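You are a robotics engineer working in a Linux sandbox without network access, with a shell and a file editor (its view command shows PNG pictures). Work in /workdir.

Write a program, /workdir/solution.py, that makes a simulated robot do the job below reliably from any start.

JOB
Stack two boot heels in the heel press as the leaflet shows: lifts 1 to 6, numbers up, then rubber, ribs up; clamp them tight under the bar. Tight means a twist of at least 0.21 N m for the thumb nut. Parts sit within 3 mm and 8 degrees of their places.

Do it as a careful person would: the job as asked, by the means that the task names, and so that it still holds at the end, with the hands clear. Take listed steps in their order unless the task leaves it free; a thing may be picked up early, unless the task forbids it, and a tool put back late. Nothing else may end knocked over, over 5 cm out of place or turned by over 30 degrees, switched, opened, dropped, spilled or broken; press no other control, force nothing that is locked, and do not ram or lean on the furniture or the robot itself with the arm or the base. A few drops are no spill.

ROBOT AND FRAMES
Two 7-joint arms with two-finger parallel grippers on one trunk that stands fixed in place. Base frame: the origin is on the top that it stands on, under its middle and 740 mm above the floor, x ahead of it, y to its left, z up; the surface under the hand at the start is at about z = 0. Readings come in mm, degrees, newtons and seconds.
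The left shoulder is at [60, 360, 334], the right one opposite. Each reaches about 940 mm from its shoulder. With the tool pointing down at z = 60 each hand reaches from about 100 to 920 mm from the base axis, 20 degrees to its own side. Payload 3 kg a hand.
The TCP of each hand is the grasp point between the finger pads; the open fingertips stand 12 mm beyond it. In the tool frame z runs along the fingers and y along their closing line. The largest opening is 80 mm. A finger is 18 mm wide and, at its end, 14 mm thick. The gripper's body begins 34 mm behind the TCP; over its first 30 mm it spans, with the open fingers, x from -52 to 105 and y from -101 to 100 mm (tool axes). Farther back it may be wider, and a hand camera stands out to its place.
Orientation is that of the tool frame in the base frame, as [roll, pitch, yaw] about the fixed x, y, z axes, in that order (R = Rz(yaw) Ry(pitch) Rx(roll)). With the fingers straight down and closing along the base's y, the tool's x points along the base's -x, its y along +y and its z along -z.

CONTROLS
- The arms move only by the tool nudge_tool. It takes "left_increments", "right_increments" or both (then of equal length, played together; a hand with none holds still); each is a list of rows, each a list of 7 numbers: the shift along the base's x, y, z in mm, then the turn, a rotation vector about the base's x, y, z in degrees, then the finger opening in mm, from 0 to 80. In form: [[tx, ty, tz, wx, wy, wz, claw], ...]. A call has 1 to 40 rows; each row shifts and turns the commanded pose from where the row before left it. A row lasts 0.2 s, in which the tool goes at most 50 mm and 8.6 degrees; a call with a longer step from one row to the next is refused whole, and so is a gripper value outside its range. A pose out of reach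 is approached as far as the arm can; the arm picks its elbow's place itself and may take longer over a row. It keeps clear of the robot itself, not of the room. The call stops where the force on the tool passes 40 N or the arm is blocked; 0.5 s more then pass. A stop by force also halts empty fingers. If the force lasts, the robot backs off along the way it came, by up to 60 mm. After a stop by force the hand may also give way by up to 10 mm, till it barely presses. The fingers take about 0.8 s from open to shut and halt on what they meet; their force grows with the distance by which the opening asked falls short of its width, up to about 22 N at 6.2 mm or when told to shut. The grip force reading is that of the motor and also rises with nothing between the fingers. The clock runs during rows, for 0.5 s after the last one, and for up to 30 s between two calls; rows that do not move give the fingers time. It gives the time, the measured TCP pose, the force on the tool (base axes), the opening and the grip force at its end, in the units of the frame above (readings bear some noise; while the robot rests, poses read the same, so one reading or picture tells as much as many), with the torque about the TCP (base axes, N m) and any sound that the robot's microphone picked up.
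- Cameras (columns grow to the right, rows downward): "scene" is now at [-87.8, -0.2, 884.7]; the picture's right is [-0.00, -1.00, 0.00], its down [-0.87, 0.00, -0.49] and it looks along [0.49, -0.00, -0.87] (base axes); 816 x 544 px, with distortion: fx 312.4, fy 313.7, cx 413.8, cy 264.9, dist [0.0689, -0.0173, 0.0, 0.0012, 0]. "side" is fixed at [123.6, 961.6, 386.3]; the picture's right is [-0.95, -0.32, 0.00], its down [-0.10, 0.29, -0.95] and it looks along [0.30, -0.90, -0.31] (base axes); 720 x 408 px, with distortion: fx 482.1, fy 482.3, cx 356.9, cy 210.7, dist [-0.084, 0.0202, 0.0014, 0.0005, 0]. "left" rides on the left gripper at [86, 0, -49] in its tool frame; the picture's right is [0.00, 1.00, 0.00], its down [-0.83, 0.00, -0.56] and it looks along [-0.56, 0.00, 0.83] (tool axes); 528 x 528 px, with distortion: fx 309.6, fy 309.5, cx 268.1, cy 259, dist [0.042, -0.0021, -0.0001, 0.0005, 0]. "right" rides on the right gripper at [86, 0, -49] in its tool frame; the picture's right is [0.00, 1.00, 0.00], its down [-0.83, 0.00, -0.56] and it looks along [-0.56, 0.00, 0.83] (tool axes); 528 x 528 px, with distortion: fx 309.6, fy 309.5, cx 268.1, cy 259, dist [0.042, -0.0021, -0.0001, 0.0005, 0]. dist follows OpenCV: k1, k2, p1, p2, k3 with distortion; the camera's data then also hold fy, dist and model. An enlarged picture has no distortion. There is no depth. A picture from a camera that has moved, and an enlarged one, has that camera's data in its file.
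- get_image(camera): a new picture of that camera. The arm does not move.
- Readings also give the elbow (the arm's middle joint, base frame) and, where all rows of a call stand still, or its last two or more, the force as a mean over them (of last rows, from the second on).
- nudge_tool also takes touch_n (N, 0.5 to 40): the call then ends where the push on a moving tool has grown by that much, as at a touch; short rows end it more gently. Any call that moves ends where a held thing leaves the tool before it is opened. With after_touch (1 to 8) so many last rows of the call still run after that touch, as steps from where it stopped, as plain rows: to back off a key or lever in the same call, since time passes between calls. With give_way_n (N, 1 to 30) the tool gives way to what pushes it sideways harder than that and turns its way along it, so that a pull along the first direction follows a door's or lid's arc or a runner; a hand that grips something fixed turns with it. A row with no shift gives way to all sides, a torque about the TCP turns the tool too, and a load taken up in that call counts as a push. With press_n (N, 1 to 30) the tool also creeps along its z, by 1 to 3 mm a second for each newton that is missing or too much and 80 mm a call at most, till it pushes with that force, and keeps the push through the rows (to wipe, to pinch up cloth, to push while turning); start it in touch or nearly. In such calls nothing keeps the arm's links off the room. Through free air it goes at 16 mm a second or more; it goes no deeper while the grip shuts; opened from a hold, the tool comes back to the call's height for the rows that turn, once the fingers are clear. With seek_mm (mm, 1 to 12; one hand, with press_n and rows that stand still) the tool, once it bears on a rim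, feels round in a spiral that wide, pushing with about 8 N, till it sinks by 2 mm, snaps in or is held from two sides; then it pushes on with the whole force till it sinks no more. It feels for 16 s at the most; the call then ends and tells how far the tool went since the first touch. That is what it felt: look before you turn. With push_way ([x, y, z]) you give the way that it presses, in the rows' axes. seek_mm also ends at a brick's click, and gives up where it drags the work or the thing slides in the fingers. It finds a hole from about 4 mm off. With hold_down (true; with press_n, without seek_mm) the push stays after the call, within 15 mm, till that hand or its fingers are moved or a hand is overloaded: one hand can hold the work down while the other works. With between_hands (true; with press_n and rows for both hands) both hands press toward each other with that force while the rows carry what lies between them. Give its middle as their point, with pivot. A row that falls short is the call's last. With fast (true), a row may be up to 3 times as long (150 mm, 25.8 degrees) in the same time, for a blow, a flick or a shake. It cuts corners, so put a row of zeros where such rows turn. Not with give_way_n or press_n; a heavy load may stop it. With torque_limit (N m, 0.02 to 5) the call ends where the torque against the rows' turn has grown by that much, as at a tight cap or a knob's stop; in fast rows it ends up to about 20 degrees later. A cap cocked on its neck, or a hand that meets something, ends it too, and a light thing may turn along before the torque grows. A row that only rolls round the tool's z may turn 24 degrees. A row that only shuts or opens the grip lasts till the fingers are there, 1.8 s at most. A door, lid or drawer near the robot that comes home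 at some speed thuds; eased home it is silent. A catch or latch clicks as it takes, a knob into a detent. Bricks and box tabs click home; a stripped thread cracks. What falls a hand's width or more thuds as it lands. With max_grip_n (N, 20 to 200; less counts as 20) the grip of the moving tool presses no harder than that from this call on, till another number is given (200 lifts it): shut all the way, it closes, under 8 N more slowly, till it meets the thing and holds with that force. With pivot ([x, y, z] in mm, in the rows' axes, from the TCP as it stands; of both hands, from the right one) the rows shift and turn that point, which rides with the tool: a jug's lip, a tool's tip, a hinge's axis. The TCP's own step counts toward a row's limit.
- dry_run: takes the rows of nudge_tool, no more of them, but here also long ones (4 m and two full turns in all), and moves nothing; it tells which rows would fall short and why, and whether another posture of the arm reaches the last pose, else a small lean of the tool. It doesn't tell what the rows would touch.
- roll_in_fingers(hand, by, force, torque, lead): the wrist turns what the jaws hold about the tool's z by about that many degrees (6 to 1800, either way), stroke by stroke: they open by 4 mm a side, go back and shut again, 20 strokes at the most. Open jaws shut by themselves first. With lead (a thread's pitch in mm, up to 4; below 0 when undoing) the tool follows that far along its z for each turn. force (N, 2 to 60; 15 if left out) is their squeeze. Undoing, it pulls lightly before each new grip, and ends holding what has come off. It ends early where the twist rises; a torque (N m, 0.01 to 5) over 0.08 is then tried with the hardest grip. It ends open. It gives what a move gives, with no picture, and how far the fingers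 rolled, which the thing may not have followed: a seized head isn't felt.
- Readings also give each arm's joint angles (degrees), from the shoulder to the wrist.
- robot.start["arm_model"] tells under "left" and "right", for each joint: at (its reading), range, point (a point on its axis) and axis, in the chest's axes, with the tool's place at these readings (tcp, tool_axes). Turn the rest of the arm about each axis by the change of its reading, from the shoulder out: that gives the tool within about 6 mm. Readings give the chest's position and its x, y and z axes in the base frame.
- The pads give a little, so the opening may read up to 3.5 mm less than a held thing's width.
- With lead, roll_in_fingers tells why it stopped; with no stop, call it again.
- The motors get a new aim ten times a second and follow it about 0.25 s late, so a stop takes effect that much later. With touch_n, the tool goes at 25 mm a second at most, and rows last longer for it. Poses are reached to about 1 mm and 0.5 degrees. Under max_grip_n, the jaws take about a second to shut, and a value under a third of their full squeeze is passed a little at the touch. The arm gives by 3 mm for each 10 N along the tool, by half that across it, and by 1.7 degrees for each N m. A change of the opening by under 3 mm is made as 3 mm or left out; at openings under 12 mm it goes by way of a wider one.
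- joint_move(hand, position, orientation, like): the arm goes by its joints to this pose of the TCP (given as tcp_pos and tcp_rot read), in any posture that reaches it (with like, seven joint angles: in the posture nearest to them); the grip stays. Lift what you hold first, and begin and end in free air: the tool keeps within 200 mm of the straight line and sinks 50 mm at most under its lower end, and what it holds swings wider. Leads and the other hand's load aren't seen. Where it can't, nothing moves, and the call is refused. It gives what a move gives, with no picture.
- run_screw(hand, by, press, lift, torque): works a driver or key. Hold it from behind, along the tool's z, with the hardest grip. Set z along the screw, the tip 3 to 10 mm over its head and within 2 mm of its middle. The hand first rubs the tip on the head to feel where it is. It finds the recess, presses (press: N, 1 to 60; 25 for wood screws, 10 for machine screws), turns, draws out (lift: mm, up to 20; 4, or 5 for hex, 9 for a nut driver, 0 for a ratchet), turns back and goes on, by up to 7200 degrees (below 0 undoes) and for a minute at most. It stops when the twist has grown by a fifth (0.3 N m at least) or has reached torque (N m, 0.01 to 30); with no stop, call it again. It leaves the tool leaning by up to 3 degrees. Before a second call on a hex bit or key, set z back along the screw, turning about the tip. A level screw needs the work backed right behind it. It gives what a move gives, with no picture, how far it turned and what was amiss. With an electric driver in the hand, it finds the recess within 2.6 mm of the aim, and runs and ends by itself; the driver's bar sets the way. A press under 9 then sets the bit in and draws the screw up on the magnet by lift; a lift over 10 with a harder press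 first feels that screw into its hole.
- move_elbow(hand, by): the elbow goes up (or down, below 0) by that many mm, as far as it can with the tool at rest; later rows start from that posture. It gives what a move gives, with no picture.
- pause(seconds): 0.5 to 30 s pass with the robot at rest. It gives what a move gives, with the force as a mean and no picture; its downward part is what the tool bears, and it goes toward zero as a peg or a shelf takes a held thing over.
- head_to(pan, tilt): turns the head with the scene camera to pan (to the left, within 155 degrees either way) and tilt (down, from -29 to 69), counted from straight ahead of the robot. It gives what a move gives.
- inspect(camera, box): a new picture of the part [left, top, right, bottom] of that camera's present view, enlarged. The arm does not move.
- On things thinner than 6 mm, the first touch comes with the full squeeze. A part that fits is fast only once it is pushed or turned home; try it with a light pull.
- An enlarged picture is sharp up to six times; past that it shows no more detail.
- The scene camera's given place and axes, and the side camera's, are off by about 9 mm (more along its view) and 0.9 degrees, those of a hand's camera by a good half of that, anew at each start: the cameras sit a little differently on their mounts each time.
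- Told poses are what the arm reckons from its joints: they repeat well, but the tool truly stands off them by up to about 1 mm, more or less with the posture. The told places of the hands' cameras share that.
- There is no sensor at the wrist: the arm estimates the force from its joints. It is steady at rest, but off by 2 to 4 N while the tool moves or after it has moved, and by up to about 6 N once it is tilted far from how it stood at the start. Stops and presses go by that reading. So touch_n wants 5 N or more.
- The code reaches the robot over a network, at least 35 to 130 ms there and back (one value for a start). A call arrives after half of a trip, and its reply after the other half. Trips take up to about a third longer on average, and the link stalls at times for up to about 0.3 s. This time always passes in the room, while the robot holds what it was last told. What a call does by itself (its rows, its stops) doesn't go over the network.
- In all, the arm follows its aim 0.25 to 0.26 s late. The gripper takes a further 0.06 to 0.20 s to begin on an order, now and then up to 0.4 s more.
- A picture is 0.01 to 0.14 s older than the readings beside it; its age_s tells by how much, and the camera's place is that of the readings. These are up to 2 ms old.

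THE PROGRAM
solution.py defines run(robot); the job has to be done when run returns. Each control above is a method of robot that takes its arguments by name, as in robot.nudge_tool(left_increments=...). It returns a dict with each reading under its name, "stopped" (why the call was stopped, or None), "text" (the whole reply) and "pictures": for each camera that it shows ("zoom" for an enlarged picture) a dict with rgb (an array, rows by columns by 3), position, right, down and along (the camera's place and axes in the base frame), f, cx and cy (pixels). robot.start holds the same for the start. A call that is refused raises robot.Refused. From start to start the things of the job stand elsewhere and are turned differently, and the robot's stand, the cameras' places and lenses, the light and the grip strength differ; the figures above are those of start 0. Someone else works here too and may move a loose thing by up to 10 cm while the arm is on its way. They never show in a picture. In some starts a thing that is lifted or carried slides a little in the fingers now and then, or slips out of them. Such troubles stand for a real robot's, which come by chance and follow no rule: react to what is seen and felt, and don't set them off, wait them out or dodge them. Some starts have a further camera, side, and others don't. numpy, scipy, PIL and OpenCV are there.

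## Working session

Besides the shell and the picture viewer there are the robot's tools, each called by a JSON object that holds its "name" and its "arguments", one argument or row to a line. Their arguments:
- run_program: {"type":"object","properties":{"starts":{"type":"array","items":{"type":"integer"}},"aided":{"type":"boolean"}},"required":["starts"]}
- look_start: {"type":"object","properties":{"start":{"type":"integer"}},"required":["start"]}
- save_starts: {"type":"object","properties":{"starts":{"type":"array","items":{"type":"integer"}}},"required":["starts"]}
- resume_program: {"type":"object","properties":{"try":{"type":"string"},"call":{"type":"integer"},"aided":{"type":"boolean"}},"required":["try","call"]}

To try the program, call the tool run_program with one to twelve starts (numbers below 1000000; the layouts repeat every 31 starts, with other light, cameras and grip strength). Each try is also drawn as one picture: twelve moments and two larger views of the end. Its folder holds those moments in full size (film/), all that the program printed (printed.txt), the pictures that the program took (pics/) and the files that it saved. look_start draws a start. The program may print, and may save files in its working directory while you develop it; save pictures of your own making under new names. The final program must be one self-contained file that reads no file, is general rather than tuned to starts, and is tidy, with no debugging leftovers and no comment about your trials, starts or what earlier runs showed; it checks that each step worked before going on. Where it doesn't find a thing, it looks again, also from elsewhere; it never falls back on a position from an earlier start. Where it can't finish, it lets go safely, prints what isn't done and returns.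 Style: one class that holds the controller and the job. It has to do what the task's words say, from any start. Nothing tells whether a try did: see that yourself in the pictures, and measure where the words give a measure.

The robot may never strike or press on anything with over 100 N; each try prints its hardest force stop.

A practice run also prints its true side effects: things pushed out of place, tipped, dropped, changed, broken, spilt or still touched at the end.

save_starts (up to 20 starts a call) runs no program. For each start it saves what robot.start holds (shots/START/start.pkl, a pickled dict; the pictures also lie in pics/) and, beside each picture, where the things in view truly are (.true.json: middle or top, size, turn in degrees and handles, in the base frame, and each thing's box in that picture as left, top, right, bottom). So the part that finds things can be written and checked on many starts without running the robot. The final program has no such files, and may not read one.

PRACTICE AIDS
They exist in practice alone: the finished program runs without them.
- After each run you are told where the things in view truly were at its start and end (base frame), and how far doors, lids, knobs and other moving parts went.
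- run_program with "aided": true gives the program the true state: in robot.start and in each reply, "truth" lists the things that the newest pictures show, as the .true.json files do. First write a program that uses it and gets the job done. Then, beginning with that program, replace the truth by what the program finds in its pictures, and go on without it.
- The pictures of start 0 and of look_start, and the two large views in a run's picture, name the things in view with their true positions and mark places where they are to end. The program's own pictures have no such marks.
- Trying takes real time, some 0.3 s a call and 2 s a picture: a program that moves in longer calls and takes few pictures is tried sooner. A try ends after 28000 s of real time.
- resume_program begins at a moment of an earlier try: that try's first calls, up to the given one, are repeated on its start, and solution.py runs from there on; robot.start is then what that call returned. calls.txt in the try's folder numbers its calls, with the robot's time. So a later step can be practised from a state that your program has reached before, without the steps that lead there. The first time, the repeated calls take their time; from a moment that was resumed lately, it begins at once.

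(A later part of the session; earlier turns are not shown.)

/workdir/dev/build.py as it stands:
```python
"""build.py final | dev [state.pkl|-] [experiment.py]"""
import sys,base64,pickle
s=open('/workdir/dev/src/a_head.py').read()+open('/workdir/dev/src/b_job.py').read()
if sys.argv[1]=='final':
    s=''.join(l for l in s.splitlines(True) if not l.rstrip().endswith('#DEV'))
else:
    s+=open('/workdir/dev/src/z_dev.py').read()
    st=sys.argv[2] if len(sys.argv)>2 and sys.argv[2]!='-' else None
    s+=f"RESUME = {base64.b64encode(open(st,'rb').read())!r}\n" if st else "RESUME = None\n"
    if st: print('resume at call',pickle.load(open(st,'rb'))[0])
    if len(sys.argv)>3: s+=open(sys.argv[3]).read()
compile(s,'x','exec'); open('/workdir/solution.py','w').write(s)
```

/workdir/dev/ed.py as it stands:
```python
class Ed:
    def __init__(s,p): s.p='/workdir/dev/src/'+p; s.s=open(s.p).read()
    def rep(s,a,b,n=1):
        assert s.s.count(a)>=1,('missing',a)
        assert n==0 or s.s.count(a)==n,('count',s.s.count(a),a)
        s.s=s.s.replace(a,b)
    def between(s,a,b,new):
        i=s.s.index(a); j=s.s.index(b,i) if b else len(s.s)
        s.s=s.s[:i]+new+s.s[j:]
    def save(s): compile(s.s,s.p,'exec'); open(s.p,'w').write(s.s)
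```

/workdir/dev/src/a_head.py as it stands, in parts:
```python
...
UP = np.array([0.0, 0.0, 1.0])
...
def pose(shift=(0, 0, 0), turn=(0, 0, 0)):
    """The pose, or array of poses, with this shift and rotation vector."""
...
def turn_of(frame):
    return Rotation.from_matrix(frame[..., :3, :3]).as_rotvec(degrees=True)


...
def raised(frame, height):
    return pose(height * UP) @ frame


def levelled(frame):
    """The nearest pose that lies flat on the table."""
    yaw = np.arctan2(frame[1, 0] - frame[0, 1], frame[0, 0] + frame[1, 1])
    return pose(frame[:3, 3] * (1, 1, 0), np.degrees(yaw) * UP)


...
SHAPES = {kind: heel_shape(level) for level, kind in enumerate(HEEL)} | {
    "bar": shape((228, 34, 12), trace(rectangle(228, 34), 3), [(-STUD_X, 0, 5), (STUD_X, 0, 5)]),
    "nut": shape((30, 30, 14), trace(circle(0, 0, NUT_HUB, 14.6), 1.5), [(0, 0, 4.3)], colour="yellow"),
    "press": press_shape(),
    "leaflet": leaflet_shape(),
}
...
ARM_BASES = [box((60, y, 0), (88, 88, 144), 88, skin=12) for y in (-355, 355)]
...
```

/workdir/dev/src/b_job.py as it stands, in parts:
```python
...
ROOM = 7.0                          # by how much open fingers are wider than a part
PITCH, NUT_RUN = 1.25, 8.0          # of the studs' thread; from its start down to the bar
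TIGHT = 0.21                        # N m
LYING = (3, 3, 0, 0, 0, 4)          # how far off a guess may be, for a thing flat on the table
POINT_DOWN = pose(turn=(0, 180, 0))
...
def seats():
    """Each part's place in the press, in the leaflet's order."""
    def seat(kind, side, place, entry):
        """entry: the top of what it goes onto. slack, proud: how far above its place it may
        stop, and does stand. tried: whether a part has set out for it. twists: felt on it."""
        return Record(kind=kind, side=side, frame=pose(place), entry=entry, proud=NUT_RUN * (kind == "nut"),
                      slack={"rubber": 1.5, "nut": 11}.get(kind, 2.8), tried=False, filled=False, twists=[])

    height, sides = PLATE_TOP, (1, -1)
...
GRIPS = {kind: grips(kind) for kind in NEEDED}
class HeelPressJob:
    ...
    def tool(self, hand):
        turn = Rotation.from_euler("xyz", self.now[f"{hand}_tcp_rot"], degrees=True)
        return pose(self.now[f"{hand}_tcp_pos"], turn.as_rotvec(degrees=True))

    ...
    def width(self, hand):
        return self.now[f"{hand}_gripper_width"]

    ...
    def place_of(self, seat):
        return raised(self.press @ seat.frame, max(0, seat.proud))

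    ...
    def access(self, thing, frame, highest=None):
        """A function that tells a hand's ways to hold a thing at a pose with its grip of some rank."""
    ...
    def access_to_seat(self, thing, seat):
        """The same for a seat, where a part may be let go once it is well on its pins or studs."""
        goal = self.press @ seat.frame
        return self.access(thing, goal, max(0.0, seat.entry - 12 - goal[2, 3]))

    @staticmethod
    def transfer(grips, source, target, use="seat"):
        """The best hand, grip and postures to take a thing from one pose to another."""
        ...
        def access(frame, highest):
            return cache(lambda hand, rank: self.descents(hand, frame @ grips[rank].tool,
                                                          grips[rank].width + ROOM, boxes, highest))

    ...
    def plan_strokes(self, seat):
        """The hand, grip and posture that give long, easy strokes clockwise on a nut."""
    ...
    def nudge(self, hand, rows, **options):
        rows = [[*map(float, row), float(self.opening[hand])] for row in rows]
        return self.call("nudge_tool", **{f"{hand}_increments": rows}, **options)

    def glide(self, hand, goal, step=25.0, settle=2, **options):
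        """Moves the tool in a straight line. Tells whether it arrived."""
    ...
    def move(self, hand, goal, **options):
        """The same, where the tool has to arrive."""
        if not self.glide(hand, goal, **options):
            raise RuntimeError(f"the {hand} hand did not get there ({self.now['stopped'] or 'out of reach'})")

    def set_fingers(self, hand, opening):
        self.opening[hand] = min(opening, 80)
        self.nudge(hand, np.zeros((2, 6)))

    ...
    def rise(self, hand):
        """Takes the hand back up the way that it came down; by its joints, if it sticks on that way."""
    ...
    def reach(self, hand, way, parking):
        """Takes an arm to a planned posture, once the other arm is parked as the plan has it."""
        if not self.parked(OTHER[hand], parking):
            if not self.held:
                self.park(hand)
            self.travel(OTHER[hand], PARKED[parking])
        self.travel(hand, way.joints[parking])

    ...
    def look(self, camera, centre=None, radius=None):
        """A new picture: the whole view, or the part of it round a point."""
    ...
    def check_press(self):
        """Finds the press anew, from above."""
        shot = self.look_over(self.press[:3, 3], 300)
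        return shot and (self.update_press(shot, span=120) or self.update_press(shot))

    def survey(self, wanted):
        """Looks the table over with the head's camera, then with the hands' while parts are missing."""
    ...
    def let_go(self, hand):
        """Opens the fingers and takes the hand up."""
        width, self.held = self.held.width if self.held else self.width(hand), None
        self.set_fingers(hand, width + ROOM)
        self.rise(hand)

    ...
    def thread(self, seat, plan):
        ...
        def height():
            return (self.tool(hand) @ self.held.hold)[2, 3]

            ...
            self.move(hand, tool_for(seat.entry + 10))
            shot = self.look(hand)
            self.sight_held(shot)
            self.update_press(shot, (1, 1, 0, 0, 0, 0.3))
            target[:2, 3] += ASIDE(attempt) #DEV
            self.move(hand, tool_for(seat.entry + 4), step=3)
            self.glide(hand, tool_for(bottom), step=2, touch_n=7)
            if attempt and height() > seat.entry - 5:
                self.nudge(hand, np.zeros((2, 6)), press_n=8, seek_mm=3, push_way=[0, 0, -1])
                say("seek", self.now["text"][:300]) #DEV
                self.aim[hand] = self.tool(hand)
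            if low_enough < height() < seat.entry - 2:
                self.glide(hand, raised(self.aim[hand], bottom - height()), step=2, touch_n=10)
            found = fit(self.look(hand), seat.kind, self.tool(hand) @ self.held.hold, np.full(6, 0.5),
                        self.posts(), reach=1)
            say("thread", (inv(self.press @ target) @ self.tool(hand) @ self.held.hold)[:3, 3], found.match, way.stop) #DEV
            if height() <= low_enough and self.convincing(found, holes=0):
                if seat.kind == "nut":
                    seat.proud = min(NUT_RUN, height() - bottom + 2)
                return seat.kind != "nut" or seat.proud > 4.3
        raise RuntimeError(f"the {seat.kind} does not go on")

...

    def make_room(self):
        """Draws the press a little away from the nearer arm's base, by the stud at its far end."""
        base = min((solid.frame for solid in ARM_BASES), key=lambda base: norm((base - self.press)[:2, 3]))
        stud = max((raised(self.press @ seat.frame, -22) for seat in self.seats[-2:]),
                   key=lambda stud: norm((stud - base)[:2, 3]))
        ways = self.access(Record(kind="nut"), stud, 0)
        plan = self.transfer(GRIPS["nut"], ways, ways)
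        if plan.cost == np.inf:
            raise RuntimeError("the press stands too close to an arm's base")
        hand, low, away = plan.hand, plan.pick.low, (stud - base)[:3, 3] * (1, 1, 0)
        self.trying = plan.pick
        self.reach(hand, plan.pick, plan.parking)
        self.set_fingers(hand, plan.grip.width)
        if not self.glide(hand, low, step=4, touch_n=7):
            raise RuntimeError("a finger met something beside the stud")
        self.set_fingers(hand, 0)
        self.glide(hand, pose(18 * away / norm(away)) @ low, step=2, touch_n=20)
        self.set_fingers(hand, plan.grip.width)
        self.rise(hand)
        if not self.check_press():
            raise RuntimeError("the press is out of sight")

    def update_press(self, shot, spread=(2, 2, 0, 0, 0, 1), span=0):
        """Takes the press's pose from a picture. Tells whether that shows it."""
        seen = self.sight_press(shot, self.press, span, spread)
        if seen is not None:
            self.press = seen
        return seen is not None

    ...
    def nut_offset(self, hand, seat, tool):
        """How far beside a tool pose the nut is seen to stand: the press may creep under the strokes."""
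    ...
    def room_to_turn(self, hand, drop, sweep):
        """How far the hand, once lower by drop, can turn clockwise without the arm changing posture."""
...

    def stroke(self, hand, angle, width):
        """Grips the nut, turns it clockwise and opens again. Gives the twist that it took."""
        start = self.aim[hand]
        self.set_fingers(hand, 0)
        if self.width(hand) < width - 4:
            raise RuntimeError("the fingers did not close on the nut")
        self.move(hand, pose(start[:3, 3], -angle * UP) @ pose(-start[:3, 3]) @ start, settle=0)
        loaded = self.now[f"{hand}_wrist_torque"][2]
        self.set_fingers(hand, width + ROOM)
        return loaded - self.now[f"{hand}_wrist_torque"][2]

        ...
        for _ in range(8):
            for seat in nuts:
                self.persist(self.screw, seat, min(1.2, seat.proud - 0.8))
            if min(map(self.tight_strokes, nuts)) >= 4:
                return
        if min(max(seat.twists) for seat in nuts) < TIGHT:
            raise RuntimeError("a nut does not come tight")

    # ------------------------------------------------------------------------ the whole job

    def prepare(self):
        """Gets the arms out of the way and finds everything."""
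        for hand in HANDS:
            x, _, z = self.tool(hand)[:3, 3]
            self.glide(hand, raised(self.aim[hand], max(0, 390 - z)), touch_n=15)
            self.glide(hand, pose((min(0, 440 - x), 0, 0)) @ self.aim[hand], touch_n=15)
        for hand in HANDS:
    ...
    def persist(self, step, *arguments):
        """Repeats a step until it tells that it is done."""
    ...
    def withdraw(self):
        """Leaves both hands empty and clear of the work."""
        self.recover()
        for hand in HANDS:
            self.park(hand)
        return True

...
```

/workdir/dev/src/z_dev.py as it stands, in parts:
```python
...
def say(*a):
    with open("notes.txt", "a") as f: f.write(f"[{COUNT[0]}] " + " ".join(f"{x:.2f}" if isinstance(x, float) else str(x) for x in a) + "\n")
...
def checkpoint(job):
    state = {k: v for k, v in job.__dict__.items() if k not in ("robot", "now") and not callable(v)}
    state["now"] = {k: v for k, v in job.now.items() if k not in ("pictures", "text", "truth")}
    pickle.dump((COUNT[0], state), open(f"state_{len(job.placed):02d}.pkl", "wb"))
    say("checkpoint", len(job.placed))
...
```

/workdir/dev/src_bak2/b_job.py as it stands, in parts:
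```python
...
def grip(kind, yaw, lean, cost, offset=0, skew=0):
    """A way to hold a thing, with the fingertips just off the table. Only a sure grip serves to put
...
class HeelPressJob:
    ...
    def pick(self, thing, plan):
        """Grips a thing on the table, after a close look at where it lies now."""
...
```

```bash
cd /workdir/dev; cat > /tmp/ed8.py <<'EOF'
import sys; sys.path.insert(0,'/workdir/dev')
from ed import Ed
e=Ed('b_job.py')
e.rep('''PITCH, NUT_RUN = 1.25, 8.0          # of the studs' thread; from its start down to the bar
''','''PITCH, NUT_RUN = 1.25, 8.0          # of the studs' thread; from its start down to the bar
NUT_FREE = 1.2                      # down to this height over the bar a nut turns freely
''')
e.rep('''        """entry: the top of what it goes onto. slack, proud: how far above its place it may
        stop, and does stand. tried: whether a part has set out for it. twists: felt on it."""
        return Record(kind=kind, side=side, frame=pose(place), entry=entry, proud=NUT_RUN * (kind == "nut"),
                      slack={"rubber": 1.5, "nut": 11}.get(kind, 2.8), tried=False, filled=False, twists=[])
''','''        """entry: the top of what it goes onto. slack, proud: how far above its place it may
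        stop, and does stand. tried: whether a part has set out for it. tight: how often it felt so."""
        return Record(kind=kind, side=side, frame=pose(place), entry=entry, proud=NUT_RUN * (kind == "nut"),
                      slack={"rubber": 1.5, "nut": 11}.get(kind, 2.8), tried=False, filled=False, tight=0)
''')
e.rep('''        """The same for a seat, where a part may be let go once it is well on its pins or studs."""
        goal = self.press @ seat.frame
        return self.access(thing, goal, max(0.0, seat.entry - 12 - goal[2, 3]))
''','''        """The same for a seat, where a small part may be let go once it is well on its pins or stud."""
        goal = self.press @ seat.frame
        return self.access(thing, goal, 0 if seat.kind == "bar" else max(0.0, seat.entry - 12 - goal[2, 3]))
''')
e.rep('''    def set_fingers(self, hand, opening):
''','''    def seek(self, hand, width):
        """Feels round with what the hand holds, under a light push, till it sinks."""
        self.nudge(hand, np.zeros((2, 6)), press_n=8, seek_mm=width, push_way=[0, 0, -1])
        say("seek", self.now["stopped"]) #DEV
        self.aim[hand] = self.tool(hand)

    def set_fingers(self, hand, opening):
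''')
e.rep('''                self.nudge(hand, np.zeros((2, 6)), press_n=8, seek_mm=3, push_way=[0, 0, -1])
                say("seek", self.now["text"][:300]) #DEV
                self.aim[hand] = self.tool(hand)
            if low_enough < height() < seat.entry - 2:
                self.glide(hand, raised(self.aim[hand], bottom - height()), step=2, touch_n=10)
''','''                self.seek(hand, 3)
            if low_enough < height() < seat.entry - 2:
                self.glide(hand, raised(self.aim[hand], bottom - height()), step=2, touch_n=10)
            if seat.kind == "bar" and height() <= low_enough:
                say("bar before", height() - bottom) #DEV
                self.seek(hand, 4)          # it can hang on the shoulders under the studs' threads
''')
e.between('''    def make_room(self):''','''    def update_press(self''','''    def grasp_in_press(self, thing, frame):
        """Shuts a hand on a part of the press, or one in it. Gives the hand."""
        ways = self.access(thing, frame, 0)
        plan = self.transfer(GRIPS[thing.kind], ways, ways)
        if plan.cost == np.inf:
            raise RuntimeError("neither hand gets into the press")
        self.trying = plan.pick
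        self.reach(plan.hand, plan.pick, plan.parking)
        self.set_fingers(plan.hand, plan.grip.width + ROOM)
        if not self.glide(plan.hand, plan.pick.low, step=4, touch_n=7):
            raise RuntimeError("a finger met something in the press")
        self.set_fingers(plan.hand, 0)
        return plan.hand

    def make_room(self):
        """Draws the press a little away from the nearer arm's base, by the stud at its far end."""
        base = min((solid.frame for solid in ARM_BASES), key=lambda base: norm((base - self.press)[:2, 3]))
        stud = max((raised(self.press @ seat.frame, -22) for seat in self.seats[-2:]),
                   key=lambda stud: norm((stud - base)[:2, 3]))
        hand, away = self.grasp_in_press(Record(kind="nut"), stud), (stud - base)[:3, 3] * (1, 1, 0)
        self.glide(hand, pose(18 * away / norm(away)) @ self.aim[hand], step=2, touch_n=20)
        self.set_fingers(hand, SHAPES["nut"].size[0])
        self.rise(hand)
        if not self.check_press():
            raise RuntimeError("the press is out of sight")

''')
e.between('''    def stroke(self, hand, angle, width):''','''    # ------------------------------------------------------------------------ the whole job''','''    def stroke(self, hand, angle, width, firmly):
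        """Grips the nut, turns it clockwise and opens again; where it takes a tight twist, the
        stroke goes on only if firmly. Tells whether it did take that twist."""
        start, parts, self.opening[hand] = self.aim[hand], int(abs(angle) / 7.5) + 1, 0
        end = pose(start[:3, 3], -angle * UP) @ pose(-start[:3, 3]) @ start
        rows = [np.zeros(6)] + [(0, 0, 0, 0, 0, -angle / parts)] * parts
        stopped = self.nudge(hand, rows, **({"torque_limit": TIGHT + 0.03} if angle > 0 else {}))["stopped"]
        self.aim[hand] = self.tool(hand) if stopped else end
        say("stroke", round(turn_of(start @ inv(self.tool(hand)))[2]), self.width(hand), self.now[f"{hand}_wrist_torque"][2], str(stopped)[:70]) #DEV
        if stopped and "torque" not in stopped or self.width(hand) < width - 4:
            raise RuntimeError("the fingers did not turn the nut")
        if stopped and firmly:
            self.move(hand, end, settle=0)
        self.set_fingers(hand, width + ROOM)
        return bool(stopped)

    def screw(self, seat, height):
        """Turns a nut to a height over the bar, counted by turns, or till it feels tight."""
        plan = self.plan_strokes(seat)
        hand, width, self.trying = plan.way.hand, plan.grip.width, plan.way
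        self.reach(hand, plan.way, plan.parking)
        self.set_fingers(hand, width + ROOM)
        self.update_press(self.look(hand))
        start = raised(plan.way.low, 2)
        sweep = self.room_to_turn(hand, float(self.aim[hand][2, 3] - start[2, 3]), plan.sweep)
        say("strokes", seat.side, hand, plan.cost, plan.sweep, sweep, turn_of(plan.grip.tool @ inv(POINT_DOWN)).round()) #DEV
        if sweep < 15:
            raise RuntimeError("the arm has no room to turn the nut")
        start = pose(self.nut_offset(hand, seat, start)) @ start
        self.move(hand, raised(start, 25))
        if not self.glide(hand, start, step=4, touch_n=7):
            raise RuntimeError("a finger met something beside the nut")
        firmly = height < NUT_FREE
        angle, enough = min(sweep, 45) if firmly else sweep, seat.tight + 1 + firmly
        if height > seat.proud:
            start, angle = pose(start[:3, 3], -angle * UP) @ pose(-start[:3, 3]) @ start, -angle
        for number in range(int(np.ceil((seat.proud - height) / PITCH * 360 / angle))):
            if number % 4 == 3 and norm(offset := self.nut_offset(hand, seat, start)) > 2:
                start = pose(offset) @ start
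            self.move(hand, start)
            seat.tight += self.stroke(hand, angle, width, firmly)
            seat.proud -= angle / 360 * PITCH
            say("twist", seat.side, round(angle), seat.tight, seat.proud) #DEV
            if seat.tight == enough:
                break
        self.rise(hand)
        return True

    def settle_bar(self):
        """Takes hold of the bar again and feels it down onto the heels."""
        bar = self.seats[-3]
        self.check_press()
        hand = self.grasp_in_press(bar, self.place_of(bar))
        self.seek(hand, 4)
        self.let_go(hand)
        return self.check_press()

    def clamp(self):
        """Screws the nuts down by turns, as one alone would tip the bar, till both are tight.
        A nut that comes tight too soon shows that the bar hangs above the heels."""
        nuts = self.seats[-2:]
        for _ in range(4):
            for seat in nuts:
                self.persist(self.screw, seat, NUT_FREE)
            if not any(seat.tight for seat in nuts):
                break
            for seat in nuts:
                self.persist(self.screw, seat, max(3, seat.proud + 1))
                seat.tight = 0
            self.persist(self.settle_bar)
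        for _ in range(8):
            for seat in nuts:
                self.persist(self.screw, seat, min(seat.proud, NUT_FREE) - 0.7)
            if all(seat.tight >= 4 for seat in nuts):
                return
        raise RuntimeError("a nut does not come tight")

''')
e.save()
EOF
cat ed.py; python3 /tmp/ed8.py && grep -n "twists\|tight_strokes" src/*.py; cat > e21.py <<'EOF'
def EXPERIMENT(job):
    job.persist(job.prepare)
    job.seats = job.seats[-3:]
    job.survey("bar")
    seek, once = job.seek, []
    def hang(hand, width):
        if width == 4 and not once:
            once.append(1); R = job.press[:3, :3]; base = job.tool(hand)
            d = [(-2.5, 0), (0, 2.5), (2.5, 0)][int(job.press[1, 3]) % 3]
            for h, k in ((12, 0), (12, 1), (-1.5, 1)): job.glide(hand, pose(R @ (k * d[0], k * d[1], h)) @ base, step=2)
            print("hung", d, ((job.tool(hand) @ job.held.hold)[2, 3] - 61).round(1))
        else:
            z = job.tool(hand)[2, 3]; seek(hand, width); print("seek", (job.tool(hand)[2, 3] - z).round(1))
    job.seek = hang
    for n in (1, 2, 3): job.persist(job.build, n)
    checkpoint(job)
    job.clamp()
    job.withdraw()
EOF
python3 build.py dev - e21.py; cat plan_test.py | head -40; cat pt.sh
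```

```text
class Ed:
    def __init__(s,p): s.p='/workdir/dev/src/'+p; s.s=open(s.p).read()
    def rep(s,a,b,n=1):
        assert s.s.count(a)>=1,('missing',a)
        assert n==0 or s.s.count(a)==n,('count',s.s.count(a),a)
        s.s=s.s.replace(a,b)
    def between(s,a,b,new):
        i=s.s.index(a); j=s.s.index(b,i) if b else len(s.s)
        s.s=s.s[:i]+new+s.s[j:]
    def save(s): compile(s.s,s.p,'exec'); open(s.p,'w').write(s.s)
from why import *
class Sim(HeelPressJob):
    """kinematics only"""
    def put(s,hand,j):
        T=tool_at(hand,np.array(j)); s.now[hand+'_joint angles']=list(j); s.now[hand+'_tcp_pos']=T[:3,3]; s.now[hand+'_tcp_rot']=Rotation.from_matrix(T[:3,:3]).as_euler('xyz',degrees=True)
    def call(s,c,**k):
        s.put(k['hand'],k['like']); s.legs+=1; return dict(stopped=None)
    def rise(s,*a): pass
    def route(s,*a,**k):
        s.routes+=1
        r=super().route(*a,**k)
        if len(r): return r
        else:
            s.fails+=1
            import copy,os; os.makedirs('/tmp/rf',exist_ok=True); pickle.dump((copy.deepcopy({k:v for k,v in s.__dict__.items() if k!='robot'}),a),open(f'/tmp/rf/{n}_{a[0]}_{int(a[1][0])}_{int(s.joints(a[0])[0])}.pkl','wb'))
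            if len(sys.argv)>2: e=np.array([s.joints(a[0]),a[1]]); print('   ',a[0],e.round().tolist(),s.clearance(a[0],e).round(),tool_at(a[0],e)[:,:3,3].round().tolist(),s.joints(OTHER[a[0]])[0].round())
            return r
for n in eval(sys.argv[1]):
    job=setup(n); job.__class__=Sim; job.legs=job.fails=job.routes=0; t=time.time(); o=[]; job.home=job.press
    P,Lf,lo=job.press,job.leaflet,job.loose; job.press=job.leaflet=None; job.loose=[]
    for h in HANDS:
        T=job.tool(h); T[0,3]=min(T[0,3],440); T[2,3]=max(390,T[2,3]); j=solve_joints(h,T); job.put(h,j[norm(j-job.joints(h),axis=1).argmin()])
    try:
        for h in HANDS: job.park(h)
    except RuntimeError: o.append('PARKFAIL')
    job.press,job.leaflet=P,Lf
    for hand in HANDS:
        views=[]; target=P[:3,3]+14*UP
        for yaw in range(-120, 121, 20):
            choices = (job.viewpoint(hand, target, 240, yaw, lean) for lean in (10, 25, 45))
            views += islice((view for view in choices if view and view.costs.min() < 4), 1)
        o.append(f'v{len(views)}')
        try:
            for i in (0,len(views)//2,-1): job.reach(hand,views[i],views[i].costs.argmin())
            job.park(hand)
        except RuntimeError: o.append('CALFAIL')
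    job.loose=lo
    for seat in job.seats:
        th=[x for x in job.loose if x.kind==seat.kind]
        if not th: o.append('--'); seat.filled=True; continue
export OMP_NUM_THREADS=1 OPENBLAS_NUM_THREADS=1
(python3 plan_test.py "list($1)[::2]" > /tmp/a.txt &  python3 plan_test.py "list($1)[1::2]" > /tmp/b.txt; wait); cat /tmp/a.txt /tmp/b.txt | sort -n
```

```bash
cd /workdir/dev; cat > /tmp/ed9.py <<'EOF'
import sys; sys.path.insert(0,'/workdir/dev')
from ed import Ed
e=Ed('b_job.py')
e.between('''        firmly = height < NUT_FREE
''','''            if number % 4 == 3''','''        firmly, turn = height < NUT_FREE, (seat.proud - height) / PITCH * 360
        strokes = int(abs(turn) / min(sweep, 45 if firmly else 120)) + 1
        angle, enough = turn / strokes, seat.tight + 1 + firmly
        start = twisted(start, min(0, angle))
        for number in range(strokes):
''')
e.rep('''        end = pose(start[:3, 3], -angle * UP) @ pose(-start[:3, 3]) @ start
        rows''','''        end = twisted(start, -angle)
        rows''')
e.save()
e=Ed('a_head.py')
e.rep('''def levelled(frame):''','''def twisted(frame, angle):
    """A pose turned about the upright through its origin."""
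    return pose(frame[:3, 3], angle * UP) @ pose(-frame[:3, 3]) @ frame


def levelled(frame):''')
e.save()
EOF
python3 /tmp/ed9.py; python3 build.py dev - e21.py; (sed -i 's/^(python3 plan_test.py.*$/&/' pt.sh; nohup bash -c 'export OMP_NUM_THREADS=1 OPENBLAS_NUM_THREADS=1; python3 plan_test.py "range(31)"' > /tmp/pt_all.txt 2>&1 &) ; ls ../shots | wc -l
```

```text
31
```

{"name": "run_program", "arguments": {
  "starts": [113,109,102,100,111]
}}

```text
start 113: the program ran to its end; ended at 1352 s after 620 calls; force stops 0; side effects: none; picture: runs/052_start113/film.png
truly, at the start (base frame, mm): heel press middle [245.0, 299.0, 44.0], turned -97.0 degrees; heel lift middle [135.0, 531.0, 4.0], turned -105.0 degrees; heel lift middle [466.0, 21.0, 4.0], turned -54.0 degrees; heel lift middle [177.0, 120.0, 4.0], turned -80.0 degrees; heel lift middle [328.0, 496.0, 4.0], turned -87.0 degrees; heel lift middle [192.0, 40.0, 4.0], turned -99.0 degrees; heel lift middle [507.0, 503.0, 4.0], turned -89.0 degrees; heel lift middle [357.0, 100.0, 4.0], turned -89.0 degrees; heel lift middle [249.0, 472.0, 4.0], turned -93.0 degrees; heel lift middle [449.0, 235.0, 4.0], turned -100.0 degrees; heel lift middle [256.0, 587.0, 4.0], turned -52.0 degrees; heel lift middle [414.0, 494.0, 4.0], turned -85.0 degrees; heel lift middle [440.0, 131.0, 4.0], turned -78.0 degrees; rubber top piece middle [440.0, 389.0, 3.0], turned -111.0 degrees; rubber top piece middle [341.0, 9.0, 3.0], turned -75.0 degrees; clamp bar middle [355.0, 308.0, 6.0], turned -95.0 degrees
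truly, at the end (base frame, mm): heel press middle [244.0, 298.0, 44.0], turned -97.0 degrees; heel lift middle [135.0, 531.0, 4.0], turned -105.0 degrees; heel lift middle [466.0, 21.0, 4.0], turned -54.0 degrees; heel lift middle [177.0, 120.0, 4.0], turned -80.0 degrees; heel lift middle [328.0, 496.0, 4.0], turned -87.0 degrees; heel lift middle [192.0, 40.0, 4.0], turned -99.0 degrees; heel lift middle [507.0, 503.0, 4.0], turned -89.0 degrees; heel lift middle [357.0, 100.0, 4.0], turned -89.0 degrees; heel lift middle [249.0, 472.0, 4.0], turned -93.0 degrees; heel lift middle [449.0, 235.0, 4.0], turned -100.0 degrees; heel lift middle [256.0, 587.0, 4.0], turned -52.0 degrees; heel lift middle [414.0, 494.0, 4.0], turned -85.0 degrees; heel lift middle [440.0, 131.0, 4.0], turned -78.0 degrees; rubber top piece middle [440.0, 389.0, 3.0], turned -111.0 degrees; rubber top piece middle [341.0, 9.0, 3.0], turned -75.0 degrees; clamp bar middle [238.0, 299.0, 67.0], turned -97.0 degrees
seek -28.0
hung (2.5, 0) 1.9
seek -1.5
seek -1.8
placed 3
calls 620 pictures 88 real 974 cpu 95 MB 296

start 109: the program ran to its end; ended at 1000 s after 460 calls; force stops 0; side effects: none; picture: runs/052_start109/film.png
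truly, at the start (base frame, mm): heel press middle [257.0, 98.0, 44.0], turned -83.0 degrees; heel lift middle [213.0, 363.0, 4.0], turned -64.0 degrees; heel lift middle [350.0, -252.0, 4.0], turned -68.0 degrees; heel lift middle [161.0, -94.0, 4.0], turned -79.0 degrees; heel lift middle [353.0, 281.0, 4.0], turned -92.0 degrees; heel lift middle [222.0, -174.0, 4.0], turned -102.0 degrees; heel lift middle [434.0, 347.0, 4.0], turned -90.0 degrees; heel lift middle [284.0, -77.0, 4.0], turned -93.0 degrees; heel lift middle [133.0, 224.0, 4.0], turned -110.0 degrees; heel lift middle [464.0, 12.0, 4.0], turned -89.0 degrees; heel lift middle [327.0, 354.0, 4.0], turned -99.0 degrees; heel lift middle [462.0, 254.0, 4.0], turned -122.0 degrees; heel lift middle [445.0, -58.0, 4.0], turned -105.0 degrees; rubber top piece middle [463.0, 176.0, 3.0], turned -93.0 degrees; rubber top piece middle [373.0, -90.0, 3.0], turned -87.0 degrees; clamp bar middle [371.0, 102.0, 6.0], turned -86.0 degrees
truly, at the end (base frame, mm): heel press middle [252.0, 95.0, 44.0], turned -83.0 degrees; heel lift middle [213.0, 363.0, 4.0], turned -64.0 degrees; heel lift middle [350.0, -252.0, 4.0], turned -68.0 degrees; heel lift middle [161.0, -94.0, 4.0], turned -79.0 degrees; heel lift middle [353.0, 281.0, 4.0], turned -92.0 degrees; heel lift middle [222.0, -174.0, 4.0], turned -102.0 degrees; heel lift middle [434.0, 347.0, 4.0], turned -90.0 degrees; heel lift middle [284.0, -77.0, 4.0], turned -93.0 degrees; heel lift middle [133.0, 224.0, 4.0], turned -110.0 degrees; heel lift middle [464.0, 12.0, 4.0], turned -89.0 degrees; heel lift middle [327.0, 354.0, 4.0], turned -99.0 degrees; heel lift middle [462.0, 254.0, 4.0], turned -122.0 degrees; heel lift middle [445.0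, -58.0, 4.0], turned -105.0 degrees; rubber top piece middle [463.0, 176.0, 3.0], turned -93.0 degrees; rubber top piece middle [373.0, -90.0, 3.0], turned -87.0 degrees; clamp bar middle [246.0, 95.0, 67.0], turned -83.0 degrees
hung (2.5, 0) 1.8
seek -1.4
placed 3
calls 460 pictures 74 real 745 cpu 87 MB 244

start 102: the program ran to its end; ended at 2097 s after 1028 calls; force stops 0; side effects: none; picture: runs/052_start102/film.png
truly, at the start (base frame, mm): heel press middle [257.0, 297.0, 44.0], turned -76.0 degrees; heel lift middle [147.0, 517.0, 4.0], turned -114.0 degrees; heel lift middle [415.0, 35.0, 4.0], turned -115.0 degrees; heel lift middle [125.0, 195.0, 4.0], turned -83.0 degrees; heel lift middle [327.0, 487.0, 4.0], turned -87.0 degrees; heel lift middle [126.0, 37.0, 4.0], turned -65.0 degrees; heel lift middle [476.0, 561.0, 4.0], turned -119.0 degrees; heel lift middle [238.0, 97.0, 4.0], turned -95.0 degrees; heel lift middle [250.0, 501.0, 4.0], turned -83.0 degrees; heel lift middle [461.0, 211.0, 4.0], turned -99.0 degrees; heel lift middle [284.0, 606.0, 4.0], turned -106.0 degrees; heel lift middle [472.0, 461.0, 4.0], turned -93.0 degrees; heel lift middle [440.0, 131.0, 4.0], turned -72.0 degrees; rubber top piece middle [446.0, 352.0, 3.0], turned -99.0 degrees; rubber top piece middle [269.0, 10.0, 3.0], turned -88.0 degrees; clamp bar middle [374.0, 317.0, 6.0], turned -93.0 degrees
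truly, at the end (base frame, mm): heel press middle [255.0, 298.0, 44.0], turned -76.0 degrees; heel lift middle [147.0, 517.0, 4.0], turned -114.0 degrees; heel lift middle [415.0, 35.0, 4.0], turned -115.0 degrees; heel lift middle [125.0, 195.0, 4.0], turned -83.0 degrees; heel lift middle [327.0, 487.0, 4.0], turned -87.0 degrees; heel lift middle [126.0, 37.0, 4.0], turned -65.0 degrees; heel lift middle [476.0, 561.0, 4.0], turned -119.0 degrees; heel lift middle [238.0, 97.0, 4.0], turned -95.0 degrees; heel lift middle [250.0, 501.0, 4.0], turned -83.0 degrees; heel lift middle [461.0, 211.0, 4.0], turned -99.0 degrees; heel lift middle [284.0, 606.0, 4.0], turned -106.0 degrees; heel lift middle [472.0, 461.0, 4.0], turned -93.0 degrees; heel lift middle [440.0, 131.0, 4.0], turned -72.0 degrees; rubber top piece middle [446.0, 352.0, 3.0], turned -99.0 degrees; rubber top piece middle [269.0, 10.0, 3.0], turned -88.0 degrees; clamp bar middle [250.0, 296.0, 68.0], turned -76.0 degrees
hung (2.5, 0) 1.8
Trying again: the nut does not lie as it did.
seek -0.4
seek -0.6
seek -0.3
seek -0.6
placed 3
calls 1028 pictures 142 real 1403 cpu 130 MB 320

start 100: the program ran to its end; ended at 2159 s after 985 calls; force stops 0; side effects: none; picture: runs/052_start100/film.png
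truly, at the start (base frame, mm): heel press middle [239.0, 292.0, 44.0], turned -93.0 degrees; heel lift middle [459.0, 13.0, 4.0], turned -92.0 degrees; heel lift middle [220.0, 115.0, 4.0], turned -105.0 degrees; heel lift middle [352.0, 466.0, 4.0], turned -96.0 degrees; heel lift middle [185.0, 2.0, 4.0], turned -78.0 degrees; heel lift middle [438.0, 602.0, 4.0], turned -100.0 degrees; heel lift middle [319.0, 115.0, 4.0], turned -84.0 degrees; heel lift middle [256.0, 490.0, 4.0], turned -94.0 degrees; heel lift middle [473.0, 191.0, 4.0], turned -99.0 degrees; heel lift middle [340.0, 618.0, 4.0], turned -86.0 degrees; heel lift middle [433.0, 466.0, 4.0], turned -84.0 degrees; heel lift middle [459.0, 107.0, 4.0], turned -88.0 degrees; rubber top piece middle [466.0, 366.0, 3.0], turned -94.0 degrees; rubber top piece middle [371.0, 37.0, 3.0], turned -127.0 degrees; clamp bar middle [346.0, 295.0, 6.0], turned -99.0 degrees; thumb nut middle [438.0, 279.0, 7.0], turned -95.0 degrees
truly, at the end (base frame, mm): heel press middle [239.0, 291.0, 44.0], turned -94.0 degrees; heel lift middle [459.0, 13.0, 4.0], turned -92.0 degrees; heel lift middle [220.0, 115.0, 4.0], turned -105.0 degrees; heel lift middle [352.0, 466.0, 4.0], turned -96.0 degrees; heel lift middle [185.0, 2.0, 4.0], turned -78.0 degrees; heel lift middle [438.0, 602.0, 4.0], turned -100.0 degrees; heel lift middle [319.0, 115.0, 4.0], turned -84.0 degrees; heel lift middle [256.0, 490.0, 4.0], turned -94.0 degrees; heel lift middle [473.0, 191.0, 4.0], turned -99.0 degrees; heel lift middle [340.0, 618.0, 4.0], turned -86.0 degrees; heel lift middle [433.0, 466.0, 4.0], turned -84.0 degrees; heel lift middle [459.0, 107.0, 4.0], turned -88.0 degrees; rubber top piece middle [466.0,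 366.0, 3.0], turned -94.0 degrees; rubber top piece middle [371.0, 37.0, 3.0], turned -127.0 degrees; clamp bar middle [232.0, 292.0, 67.0], turned -93.0 degrees; thumb nut middle [227.0, 194.0, 80.0], turned 25.0 degrees
hung (-2.5, 0) 1.6
seek -2.6
seek 0.1
seek -2.0
seek -0.5
placed 3
calls 985 pictures 127 real 1417 cpu 110 MB 269

start 111: the program ran to its end; ended at 1325 s after 611 calls; force stops 0; side effects: none; picture: runs/052_start111/film.png
truly, at the start (base frame, mm): heel press middle [223.0, 91.0, 44.0], turned -93.0 degrees; heel lift middle [245.0, 374.0, 4.0], turned -76.0 degrees; heel lift middle [463.0, -208.0, 4.0], turned -69.0 degrees; heel lift middle [247.0, -90.0, 4.0], turned -81.0 degrees; heel lift middle [334.0, 285.0, 4.0], turned -98.0 degrees; heel lift middle [229.0, -199.0, 4.0], turned -89.0 degrees; heel lift middle [461.0, 365.0, 4.0], turned -88.0 degrees; heel lift middle [334.0, -47.0, 4.0], turned -98.0 degrees; heel lift middle [212.0, 264.0, 4.0], turned -72.0 degrees; heel lift middle [423.0, 9.0, 4.0], turned -111.0 degrees; heel lift middle [376.0, 367.0, 4.0], turned -109.0 degrees; heel lift middle [486.0, 284.0, 4.0], turned -55.0 degrees; heel lift middle [438.0, -88.0, 4.0], turned -95.0 degrees; rubber top piece middle [474.0, 184.0, 3.0], turned -67.0 degrees; rubber top piece middle [381.0, -201.0, 3.0], turned -73.0 degrees; clamp bar middle [344.0, 115.0, 6.0], turned -94.0 degrees
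truly, at the end (base frame, mm): heel press middle [222.0, 91.0, 44.0], turned -92.0 degrees; heel lift middle [245.0, 374.0, 4.0], turned -76.0 degrees; heel lift middle [463.0, -208.0, 4.0], turned -69.0 degrees; heel lift middle [247.0, -90.0, 4.0], turned -81.0 degrees; heel lift middle [334.0, 285.0, 4.0], turned -98.0 degrees; heel lift middle [229.0, -199.0, 4.0], turned -89.0 degrees; heel lift middle [461.0, 365.0, 4.0], turned -88.0 degrees; heel lift middle [334.0, -47.0, 4.0], turned -98.0 degrees; heel lift middle [212.0, 264.0, 4.0], turned -72.0 degrees; heel lift middle [423.0, 9.0, 4.0], turned -111.0 degrees; heel lift middle [376.0, 367.0, 4.0], turned -109.0 degrees; heel lift middle [486.0, 284.0, 4.0], turned -55.0 degrees; heel lift middle [438.0, -88.0, 4.0], turned -95.0 degrees; rubber top piece middle [474.0, 184.0, 3.0], turned -67.0 degrees; rubber top piece middle [381.0, -201.0, 3.0], turned -73.0 degrees; clamp bar middle [216.0, 90.0, 66.0], turned -92.0 degrees
hung (0, 2.5) 1.9
seek -9.4
seek -1.3
seek -0.8
seek -1.0
seek -0.8
placed 3
calls 611 pictures 95 real 962 cpu 122 MB 246
```

```bash
cd /workdir/runs; cat /tmp/pt_all.txt | cut -c1-220; for d in 052_start*; do echo "== $d"; python3 - $d <<'EOF'
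import sys,re
o=[]; st=None
for l in open(sys.argv[1]+'/notes.txt'):
    w=l.split()
    if len(w)<2: continue
    if w[1]=='strokes': o.append(f"\n{w[0]} S{w[2]}{w[3][0]}{l.split('[')[-1].split()[1]}:")
    elif w[1]=='stroke': st=w
    elif w[1]=='twist': o.append(f" {w[5]}" + (f"!{st[2]}" if st[5]!='None' else ''))
    elif w[1]=='seek': o.append(" SEEK")
print(re.sub(r"( [\d.]+)( [\d.]+){3,}( [\d.]+)", r"\1 ..\3", ''.join(o)))
EOF
done
```

```text
0
0 [232  97] v13 v13 r2 l6 l2 l2 l2 l2 l2 r9*>r2 r2 r3 r2 r2 r2 r1 r0@-4 r1 r0 Sr120/3 Sr120/2 | 0/49 25s
1 [262 305] v10 v13 r4 l12>r3 r2 l4 r3 l1>r3 r2 l5 r3>r2 l5 r2 l2>r2 r2 l3>r2 r2@103>r0@-4 r0 r2 Sr120/2 Sl120/10 | 0/75 69s
2 [262 102] v13 v13 r4 l6 l3 l1 l2 l3 l2 r4 r2 l2 l2 r2 r2 r1 l1@103>r1@-4 r0 r0 Sr120/2 Sr120/2 | 0/53 37s
3 [230 288] v9 v13 r4 l10 r2 l5 r3 l1>r2 r2 l5 r2 l5 r2 l2>r3 r1 l1>r2 l1@103>r4@8 r0 r3 Sr120/2 Sr40/10 | 0/74 34s
4 [253  90] v13 v13 r4 r4 r2 r2 l2 l3 l2 r6>r2 r2 l2 l2 l2 l2 r2 r0@103>r0@-4 r0 r0 Sr120/2 Sr120/2 | 0/55 27s
5 [226 108] v10 v13 r2 r11*>r2 r2 r2 l2 l2 l2 r8>r2 r1>l2 l3 l2 r4 l2 l2 r1@-4 r2 r0 Sr120/5 Sr120/2 | 0/57 35s
6 [272 312] v10 v13 r4 l11>r4 r2 l4 r3 l4 r2 l6 r2 l4 r2 l9 r2 r6 l1@103>r1@-4 r0 r2 Sr120/2 Sl120/8 | 0/71 42s
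7 [239 292] v9 v13 r4 l9 r2 l5 r2 l1>r2 r2 l5 r2 l5 r2 l1>r2 r2 l1>r2 l6@103>r8@20 r0 r3 Sr120/2 Sl80/10 | 0/75 53s
8 [228 109] v10 v13 r2 r3 r4 r2 l2 l3 l2 r2 r2 l3 l2 l4 l2 r2 r0@-4 r1 r0 Sl120/3 Sr120/2 | 0/52 25s
9 [257 297] v9 v13 r2 l12>r2 r9 l5 r3 l1>r2 r4 l5 r2 l5 r2 l1>r2 r1 r10 r8@-4 r0 r3 Sr120/2 Sl60/11 | 0/72 38s
10 [244 401] v9 v4 l2>r2 l9 r6 l5 r2 l1>l4 r2 l9*>l5 l1>r2 l5 l1>r2 l3>l4 r2 l2>l4 r3@103>l11@-4 r14 l6 Sr80/6 Sl100/8 | 0/83 99s
11 [198  68] v13 v13 r4 r22*>r2 l14 r4 l4 l4 r2 r11*>r3 r2 r2 r2 r2>r2 l2 l3>r2 r0@80>r1@-4 r3 r0 Sr120/4 Sr120/2 | 0/59 41s
12 [261  97] v13 v13 r4 r13*>l5 r5 l3 l3 l4 l2 r9*>r7 r2 r2 r2 r2 l2 r2 r8*@3>r0@-4 r0 r0 Sr120/2 Sr120/2 | 0/57 34s
13 [246 100] v13 v13 r4 r10*>r2 r2 r2 l2 l2 l2 r3 r2 r2 r2 r2 l2 r2 l1@103>r1@-4 r0 r0 Sr120/2 Sr120/2 | 0/54 28s
14 [220  89] v12 v13 r5 l7 r3 l3 r7 r5 r2 l21*>r6 r2 r2 r2 r1>r2 r2 r8*>r3 r1@-4 r1 r0 Sr120/3 Sr120/2 | 0/56 35s
15 [223 104] v10 v13 r4 r9*>l7 l4 r2 r2 l3 l2 r2 r2 r3 r1>r2 r2 r2 r1 r1@-4 r2 r0 Sr100/4 Sr120/2 | 0/55 27s
16 [257  98] v13 v13 r1 l6 l2 r4 l2 l2 l2 r15*>r2 r2 r2 r2 r2 r1 r1 r0@80>r0@-4 r1 r0 Sr120/3 Sr120/2 | 0/52 26s
17 [221 312] v9 v10 r5 l11 r2 l5 r2 l1>r2 r5 l5 l1>r3 l6 r5 l1>r2 r3 r0>r8 ~~r13@44 r0 r3 Sr120/2 Sr40/11 | 0/68 52s
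18 [223  91] v13 v13 r2 l5 l2 r2 l2 l4 r3 r2 r2 r2 r2 r3 r1 r1 r0@80>r0@-4 r1 r0 Sr120/3 Sr120/2 | 0/51 22s
19 [235 293] v9 v13 r2 l5 r2 l7 r2 l2>r3 r2 l12>r2 r3>r2 l5 r2 l2>r2 r1 l4>r2 ~r9@20 r3 r2 Sr120/2 Sr100/8 | 0/73 34s
20 [245 299] v9 v13 r1 l14 r6 l5 r3 l1>r2 r2 l6 r2 l5 r2 l1>r2 r2 l1>r2 l2@103>r10@32 r0 r2 Sr120/2 Sl100/9 | 0/77 50s
21 [255 289] v9 v13 r4 l12>r2 r1>r2 l5 r3 l1>r2 r2 l5 r2 l5 r2 l1>r2 r2 l1>r2 r8@-16 r1 r2 Sr120/2 Sr40/9 | 0/75 39s
22 [247 200] v10 v13 r6 -- r5 r4 r2 l1>r2 r2 l5 r2 l5 r2 l2>r2 r2 r4 l1@103>r1@-4 r0 r0 Sr120/2 Sr100/3 | 0/59 26s
23 [227 115] v9 v13 r2 r2 r5 r2 l3 l5 l2 r3 r2 l3 l2 r3 l2 r2 r0@-4 r1 r0 Sl120/3 Sr120/2 | 0/54 22s
24 [219 299] v9 v10 r2 l10*>l6 r2 l13 r2 l2>r5 r2 l6 l1>r2 l1>r5 r1>r2 l1>r5 r2 l1>r3 r10@32 r0 r4 Sr120/2 Sr20/16 | 0/76 68s
25 [243 117] v10 v13 r2 l5 l2 r2 l4 l2 l2 r3 r2 r2 r1>r2 r3 r2 r1 l1@103>r1@-4 r0 r0 Sr120/2 Sr120/2 | 0/55 21s
26 [240 107] v11 v13 r5 r3 l3 r2 r9 l5 l2 r3 r2 l4 l2 r2 r2 r1 r4@-4 r0 r0 Sr120/2 Sr120/2 | 0/52 25s
27 [233 309] v9 v12 r2 l8 r2 l10 r3 l1>r5 r2 l12>r4 r1>r2 l1>r4 r2 l2>r3 r2 l2>r3 r9@20 r0 r3 Sr120/2 Sl60/14 | 0/74 49s
28 [254  88] v13 v13 r1 r2 r3 r1 l2 l3 l2 r9*>r2 r1>r2 l3 l2 r3 r2 r1 r3@8 r0 r0 Sr120/2 Sr120/2 | 0/53 23s
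29 [233  86] v13 v13 r4 l9 r6 r6 l3 l4 l2 r2 r2 l4 l2 r2 l2 r2 r1@80>r0@-4 r0 r0 Sr120/2 Sr120/2 | 0/55 29s
30 [238 411] v9 v4 r2 l9 r2 l5 r11>r2 l5 r2 l4>l4 l7 l5 l7 l0>l4 r2 l1>l4 r2@103>l10@-4 l6 l4 Sr80/7 Sl120/7 | 0/71 73s
== 052_start100

[121] S1r0.: 7.60 .. 5.20!67
[153] S-1l42.: 7.73 .. 1.74!55
[237] S1r0.: 5.53 5.87 6.20
[256] S-1l42.: 2.00 .. 3.00 SEEK
[295] S1r0.: 5.78 .. 1.20!5
[344] S-1l42.: 2.74 2.49 2.23 1.97!72
[367] S1r0.: 1.56 .. 3.00
[393] S-1l42.: 2.23 2.49 2.74 3.00 SEEK
[429] S1r0.: 2.64 2.28 1.92 1.56!93
[452] S-1l42.: 2.74 .. 1.20
[484] S1r0.: 1.92 2.28 2.64 3.00
[507] S-1l42.: 1.46 .. 3.00 SEEK
[552] S1r0.: 2.64 .. 1.20!93
[578] S-1l42.: 2.74 .. 1.20
[610] S1r0.: 1.56 .. 3.00
[636] S-1l42.: 1.46 .. 3.00 SEEK
[681] S1r0.: 2.85 .. 0.50
[746] S-1l42.: 2.85 .. 0.50
[811] S1r0.: 0.36 0.22 0.08 -0.06 -0.20
[837] S-1l42.: 0.36 0.22 0.08 -0.06 -0.20
[863] S1r0.: -0.34!14 -0.48!12
[881] S-1l42.: -0.34 -0.48!5 -0.62!6
[902] S1r0.: -0.62!6 -0.76!7
[920] S-1l42.: -0.76 -0.90 -1.04 -1.18!11 -1.32
[947] S1r0.: -0.90!6 -1.04!7
[965] S-1l42.: -1.46 -1.60 -1.74!38 -1.88!13
== 052_start102

[163] S1r0.: 7.60 7.20 6.80!29
[182] S-1l42.: 7.79 .. 1.20
[299] S1r0.: 7.13 7.47 7.80
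[318] S-1l42.: 1.40 .. 3.00 SEEK
[370] S1r0.: 7.39 6.97 6.56 6.15!43
[393] S-1l42.: 2.80 .. 1.20
[432] S1r0.: 6.48 6.82 7.15
[451] S-1l42.: 1.40 .. 3.00 SEEK
[503] S1r0.: 6.75 6.36!18
[519] S-1l42.: 2.80 .. 1.20
[558] S1r0.: 6.69 7.02 7.36
[577] S-1l42.: 1.40 .. 3.00 SEEK
[629] S1r0.: 6.95!34
[642] S-1l42.: 2.80 .. 1.20
[681] S1r0.: 7.28 7.61 7.95
[700] S-1l42.: 1.40 .. 3.00 SEEK
[752] S1r0.: 7.79 7.64 7.48!10 7.33 .. 5.77!31
[809] S-1l42.: 2.85 .. 0.50
[874] S1r0.: 5.62!23 5.46 5.31!42
[895] S-1l42.: 0.36 0.22 0.08 -0.06 -0.20
[921] S1r0.: 5.15!5 5.00 .. 3.45!29
[972] S-1l42.: -0.34 -0.48 -0.62!27 -0.76!12
[997] S1r0.: 3.29!40 3.14!1
[1015] S-1l42.: -0.90!0 -1.04!1
== 052_start109

[105] S1r15.: 7.60 .. 2.00!64
[161] S-1r0.: 7.60 .. 5.60!16
[188] S1r0.: 2.33 2.67 3.00
[205] S-1r0.: 5.93 6.27 6.60 SEEK
[235] S1r0.: 2.64 .. 1.20
[259] S-1r0.: 6.18 .. 1.20
[309] S1r0.: 1.06 .. 0.50
[333] S-1r0.: 1.06 .. 0.50
[357] S1r0.: 0.36 0.22 0.08 -0.06 -0.20!32
[382] S-1r0.: 0.36!40 0.22!5
[398] S1r0.: -0.34!9 -0.48!10
[414] S-1r0.: 0.08!3 -0.06!30
[430] S1r0.: -0.62!9 -0.76!9
[446] S-1r0.: -0.20!10 -0.34!1
== 052_start111
 SEEK
[111] S1r0.: 6.49 6.08!38
[125] S-1r0.: 7.60 7.20 6.80 6.40!115
[146] S1r0.: 6.41 6.75 7.08
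[163] S-1r0.: 6.73 7.07 7.40 SEEK
[193] S1r0.: 6.69 6.30 5.90!79
[210] S-1r0.: 6.99 .. 4.09!36
[244] S1r0.: 6.24 6.57 6.90
[261] S-1r0.: 4.43 4.76 5.09 SEEK
[291] S1r0.: 6.50 .. 4.87!24
[315] S-1r0.: 4.70 .. 2.76!112
[342] S1r0.: 5.20 5.53 5.87
[359] S-1r0.: 3.09 3.42 3.76 SEEK
[389] S1r0.: 5.48 .. 3.14!4
[419] S-1r0.: 3.39 3.03!66
[433] S1r0.: 3.48 3.81 4.14
[450] S-1r0.: 3.36 3.69 4.03 SEEK
[480] S1r0.: 3.99 3.84 3.69!11 3.54 .. 2.32!7
[529] S-1r0.: 3.87 3.72 3.57 3.41!20 3.26 3.11!3
[558] S1r0.: 2.17!40 2.02 .. 1.41!15
[587] S-1r0.: 2.95 2.80 2.65 2.49!27 2.34!17
== 052_start113
 SEEK
[168] S1r0.: 7.60 .. 2.00!49
[225] S-1r0.: 7.66!13
[237] S1r0.: 2.33 2.67 3.00
[256] S-1l42.: 7.99 8.33 8.66 SEEK
[291] S1r0.: 2.64 .. 1.20
[317] S-1l42.: 8.32 7.98 7.64!51
[336] S1r0.: 1.56 .. 3.00
[364] S-1r0.: 7.98 8.31 8.64 SEEK
[395] S1r0.: 2.64 .. 1.20
[420] S-1r0.: 8.30 .. 1.20
[500] S1r0.: 1.06 .. 0.50
[525] S-1r0.: 1.06 0.92 0.78 0.64!28 0.50!14
[552] S1r0.: 0.36 0.22!8 0.08!18
[572] S-1r0.: 0.36!2 0.22!2
[589] S1r0.: -0.06!10 -0.20!8
[606] S-1r0.: 0.08!3 -0.06!3
```

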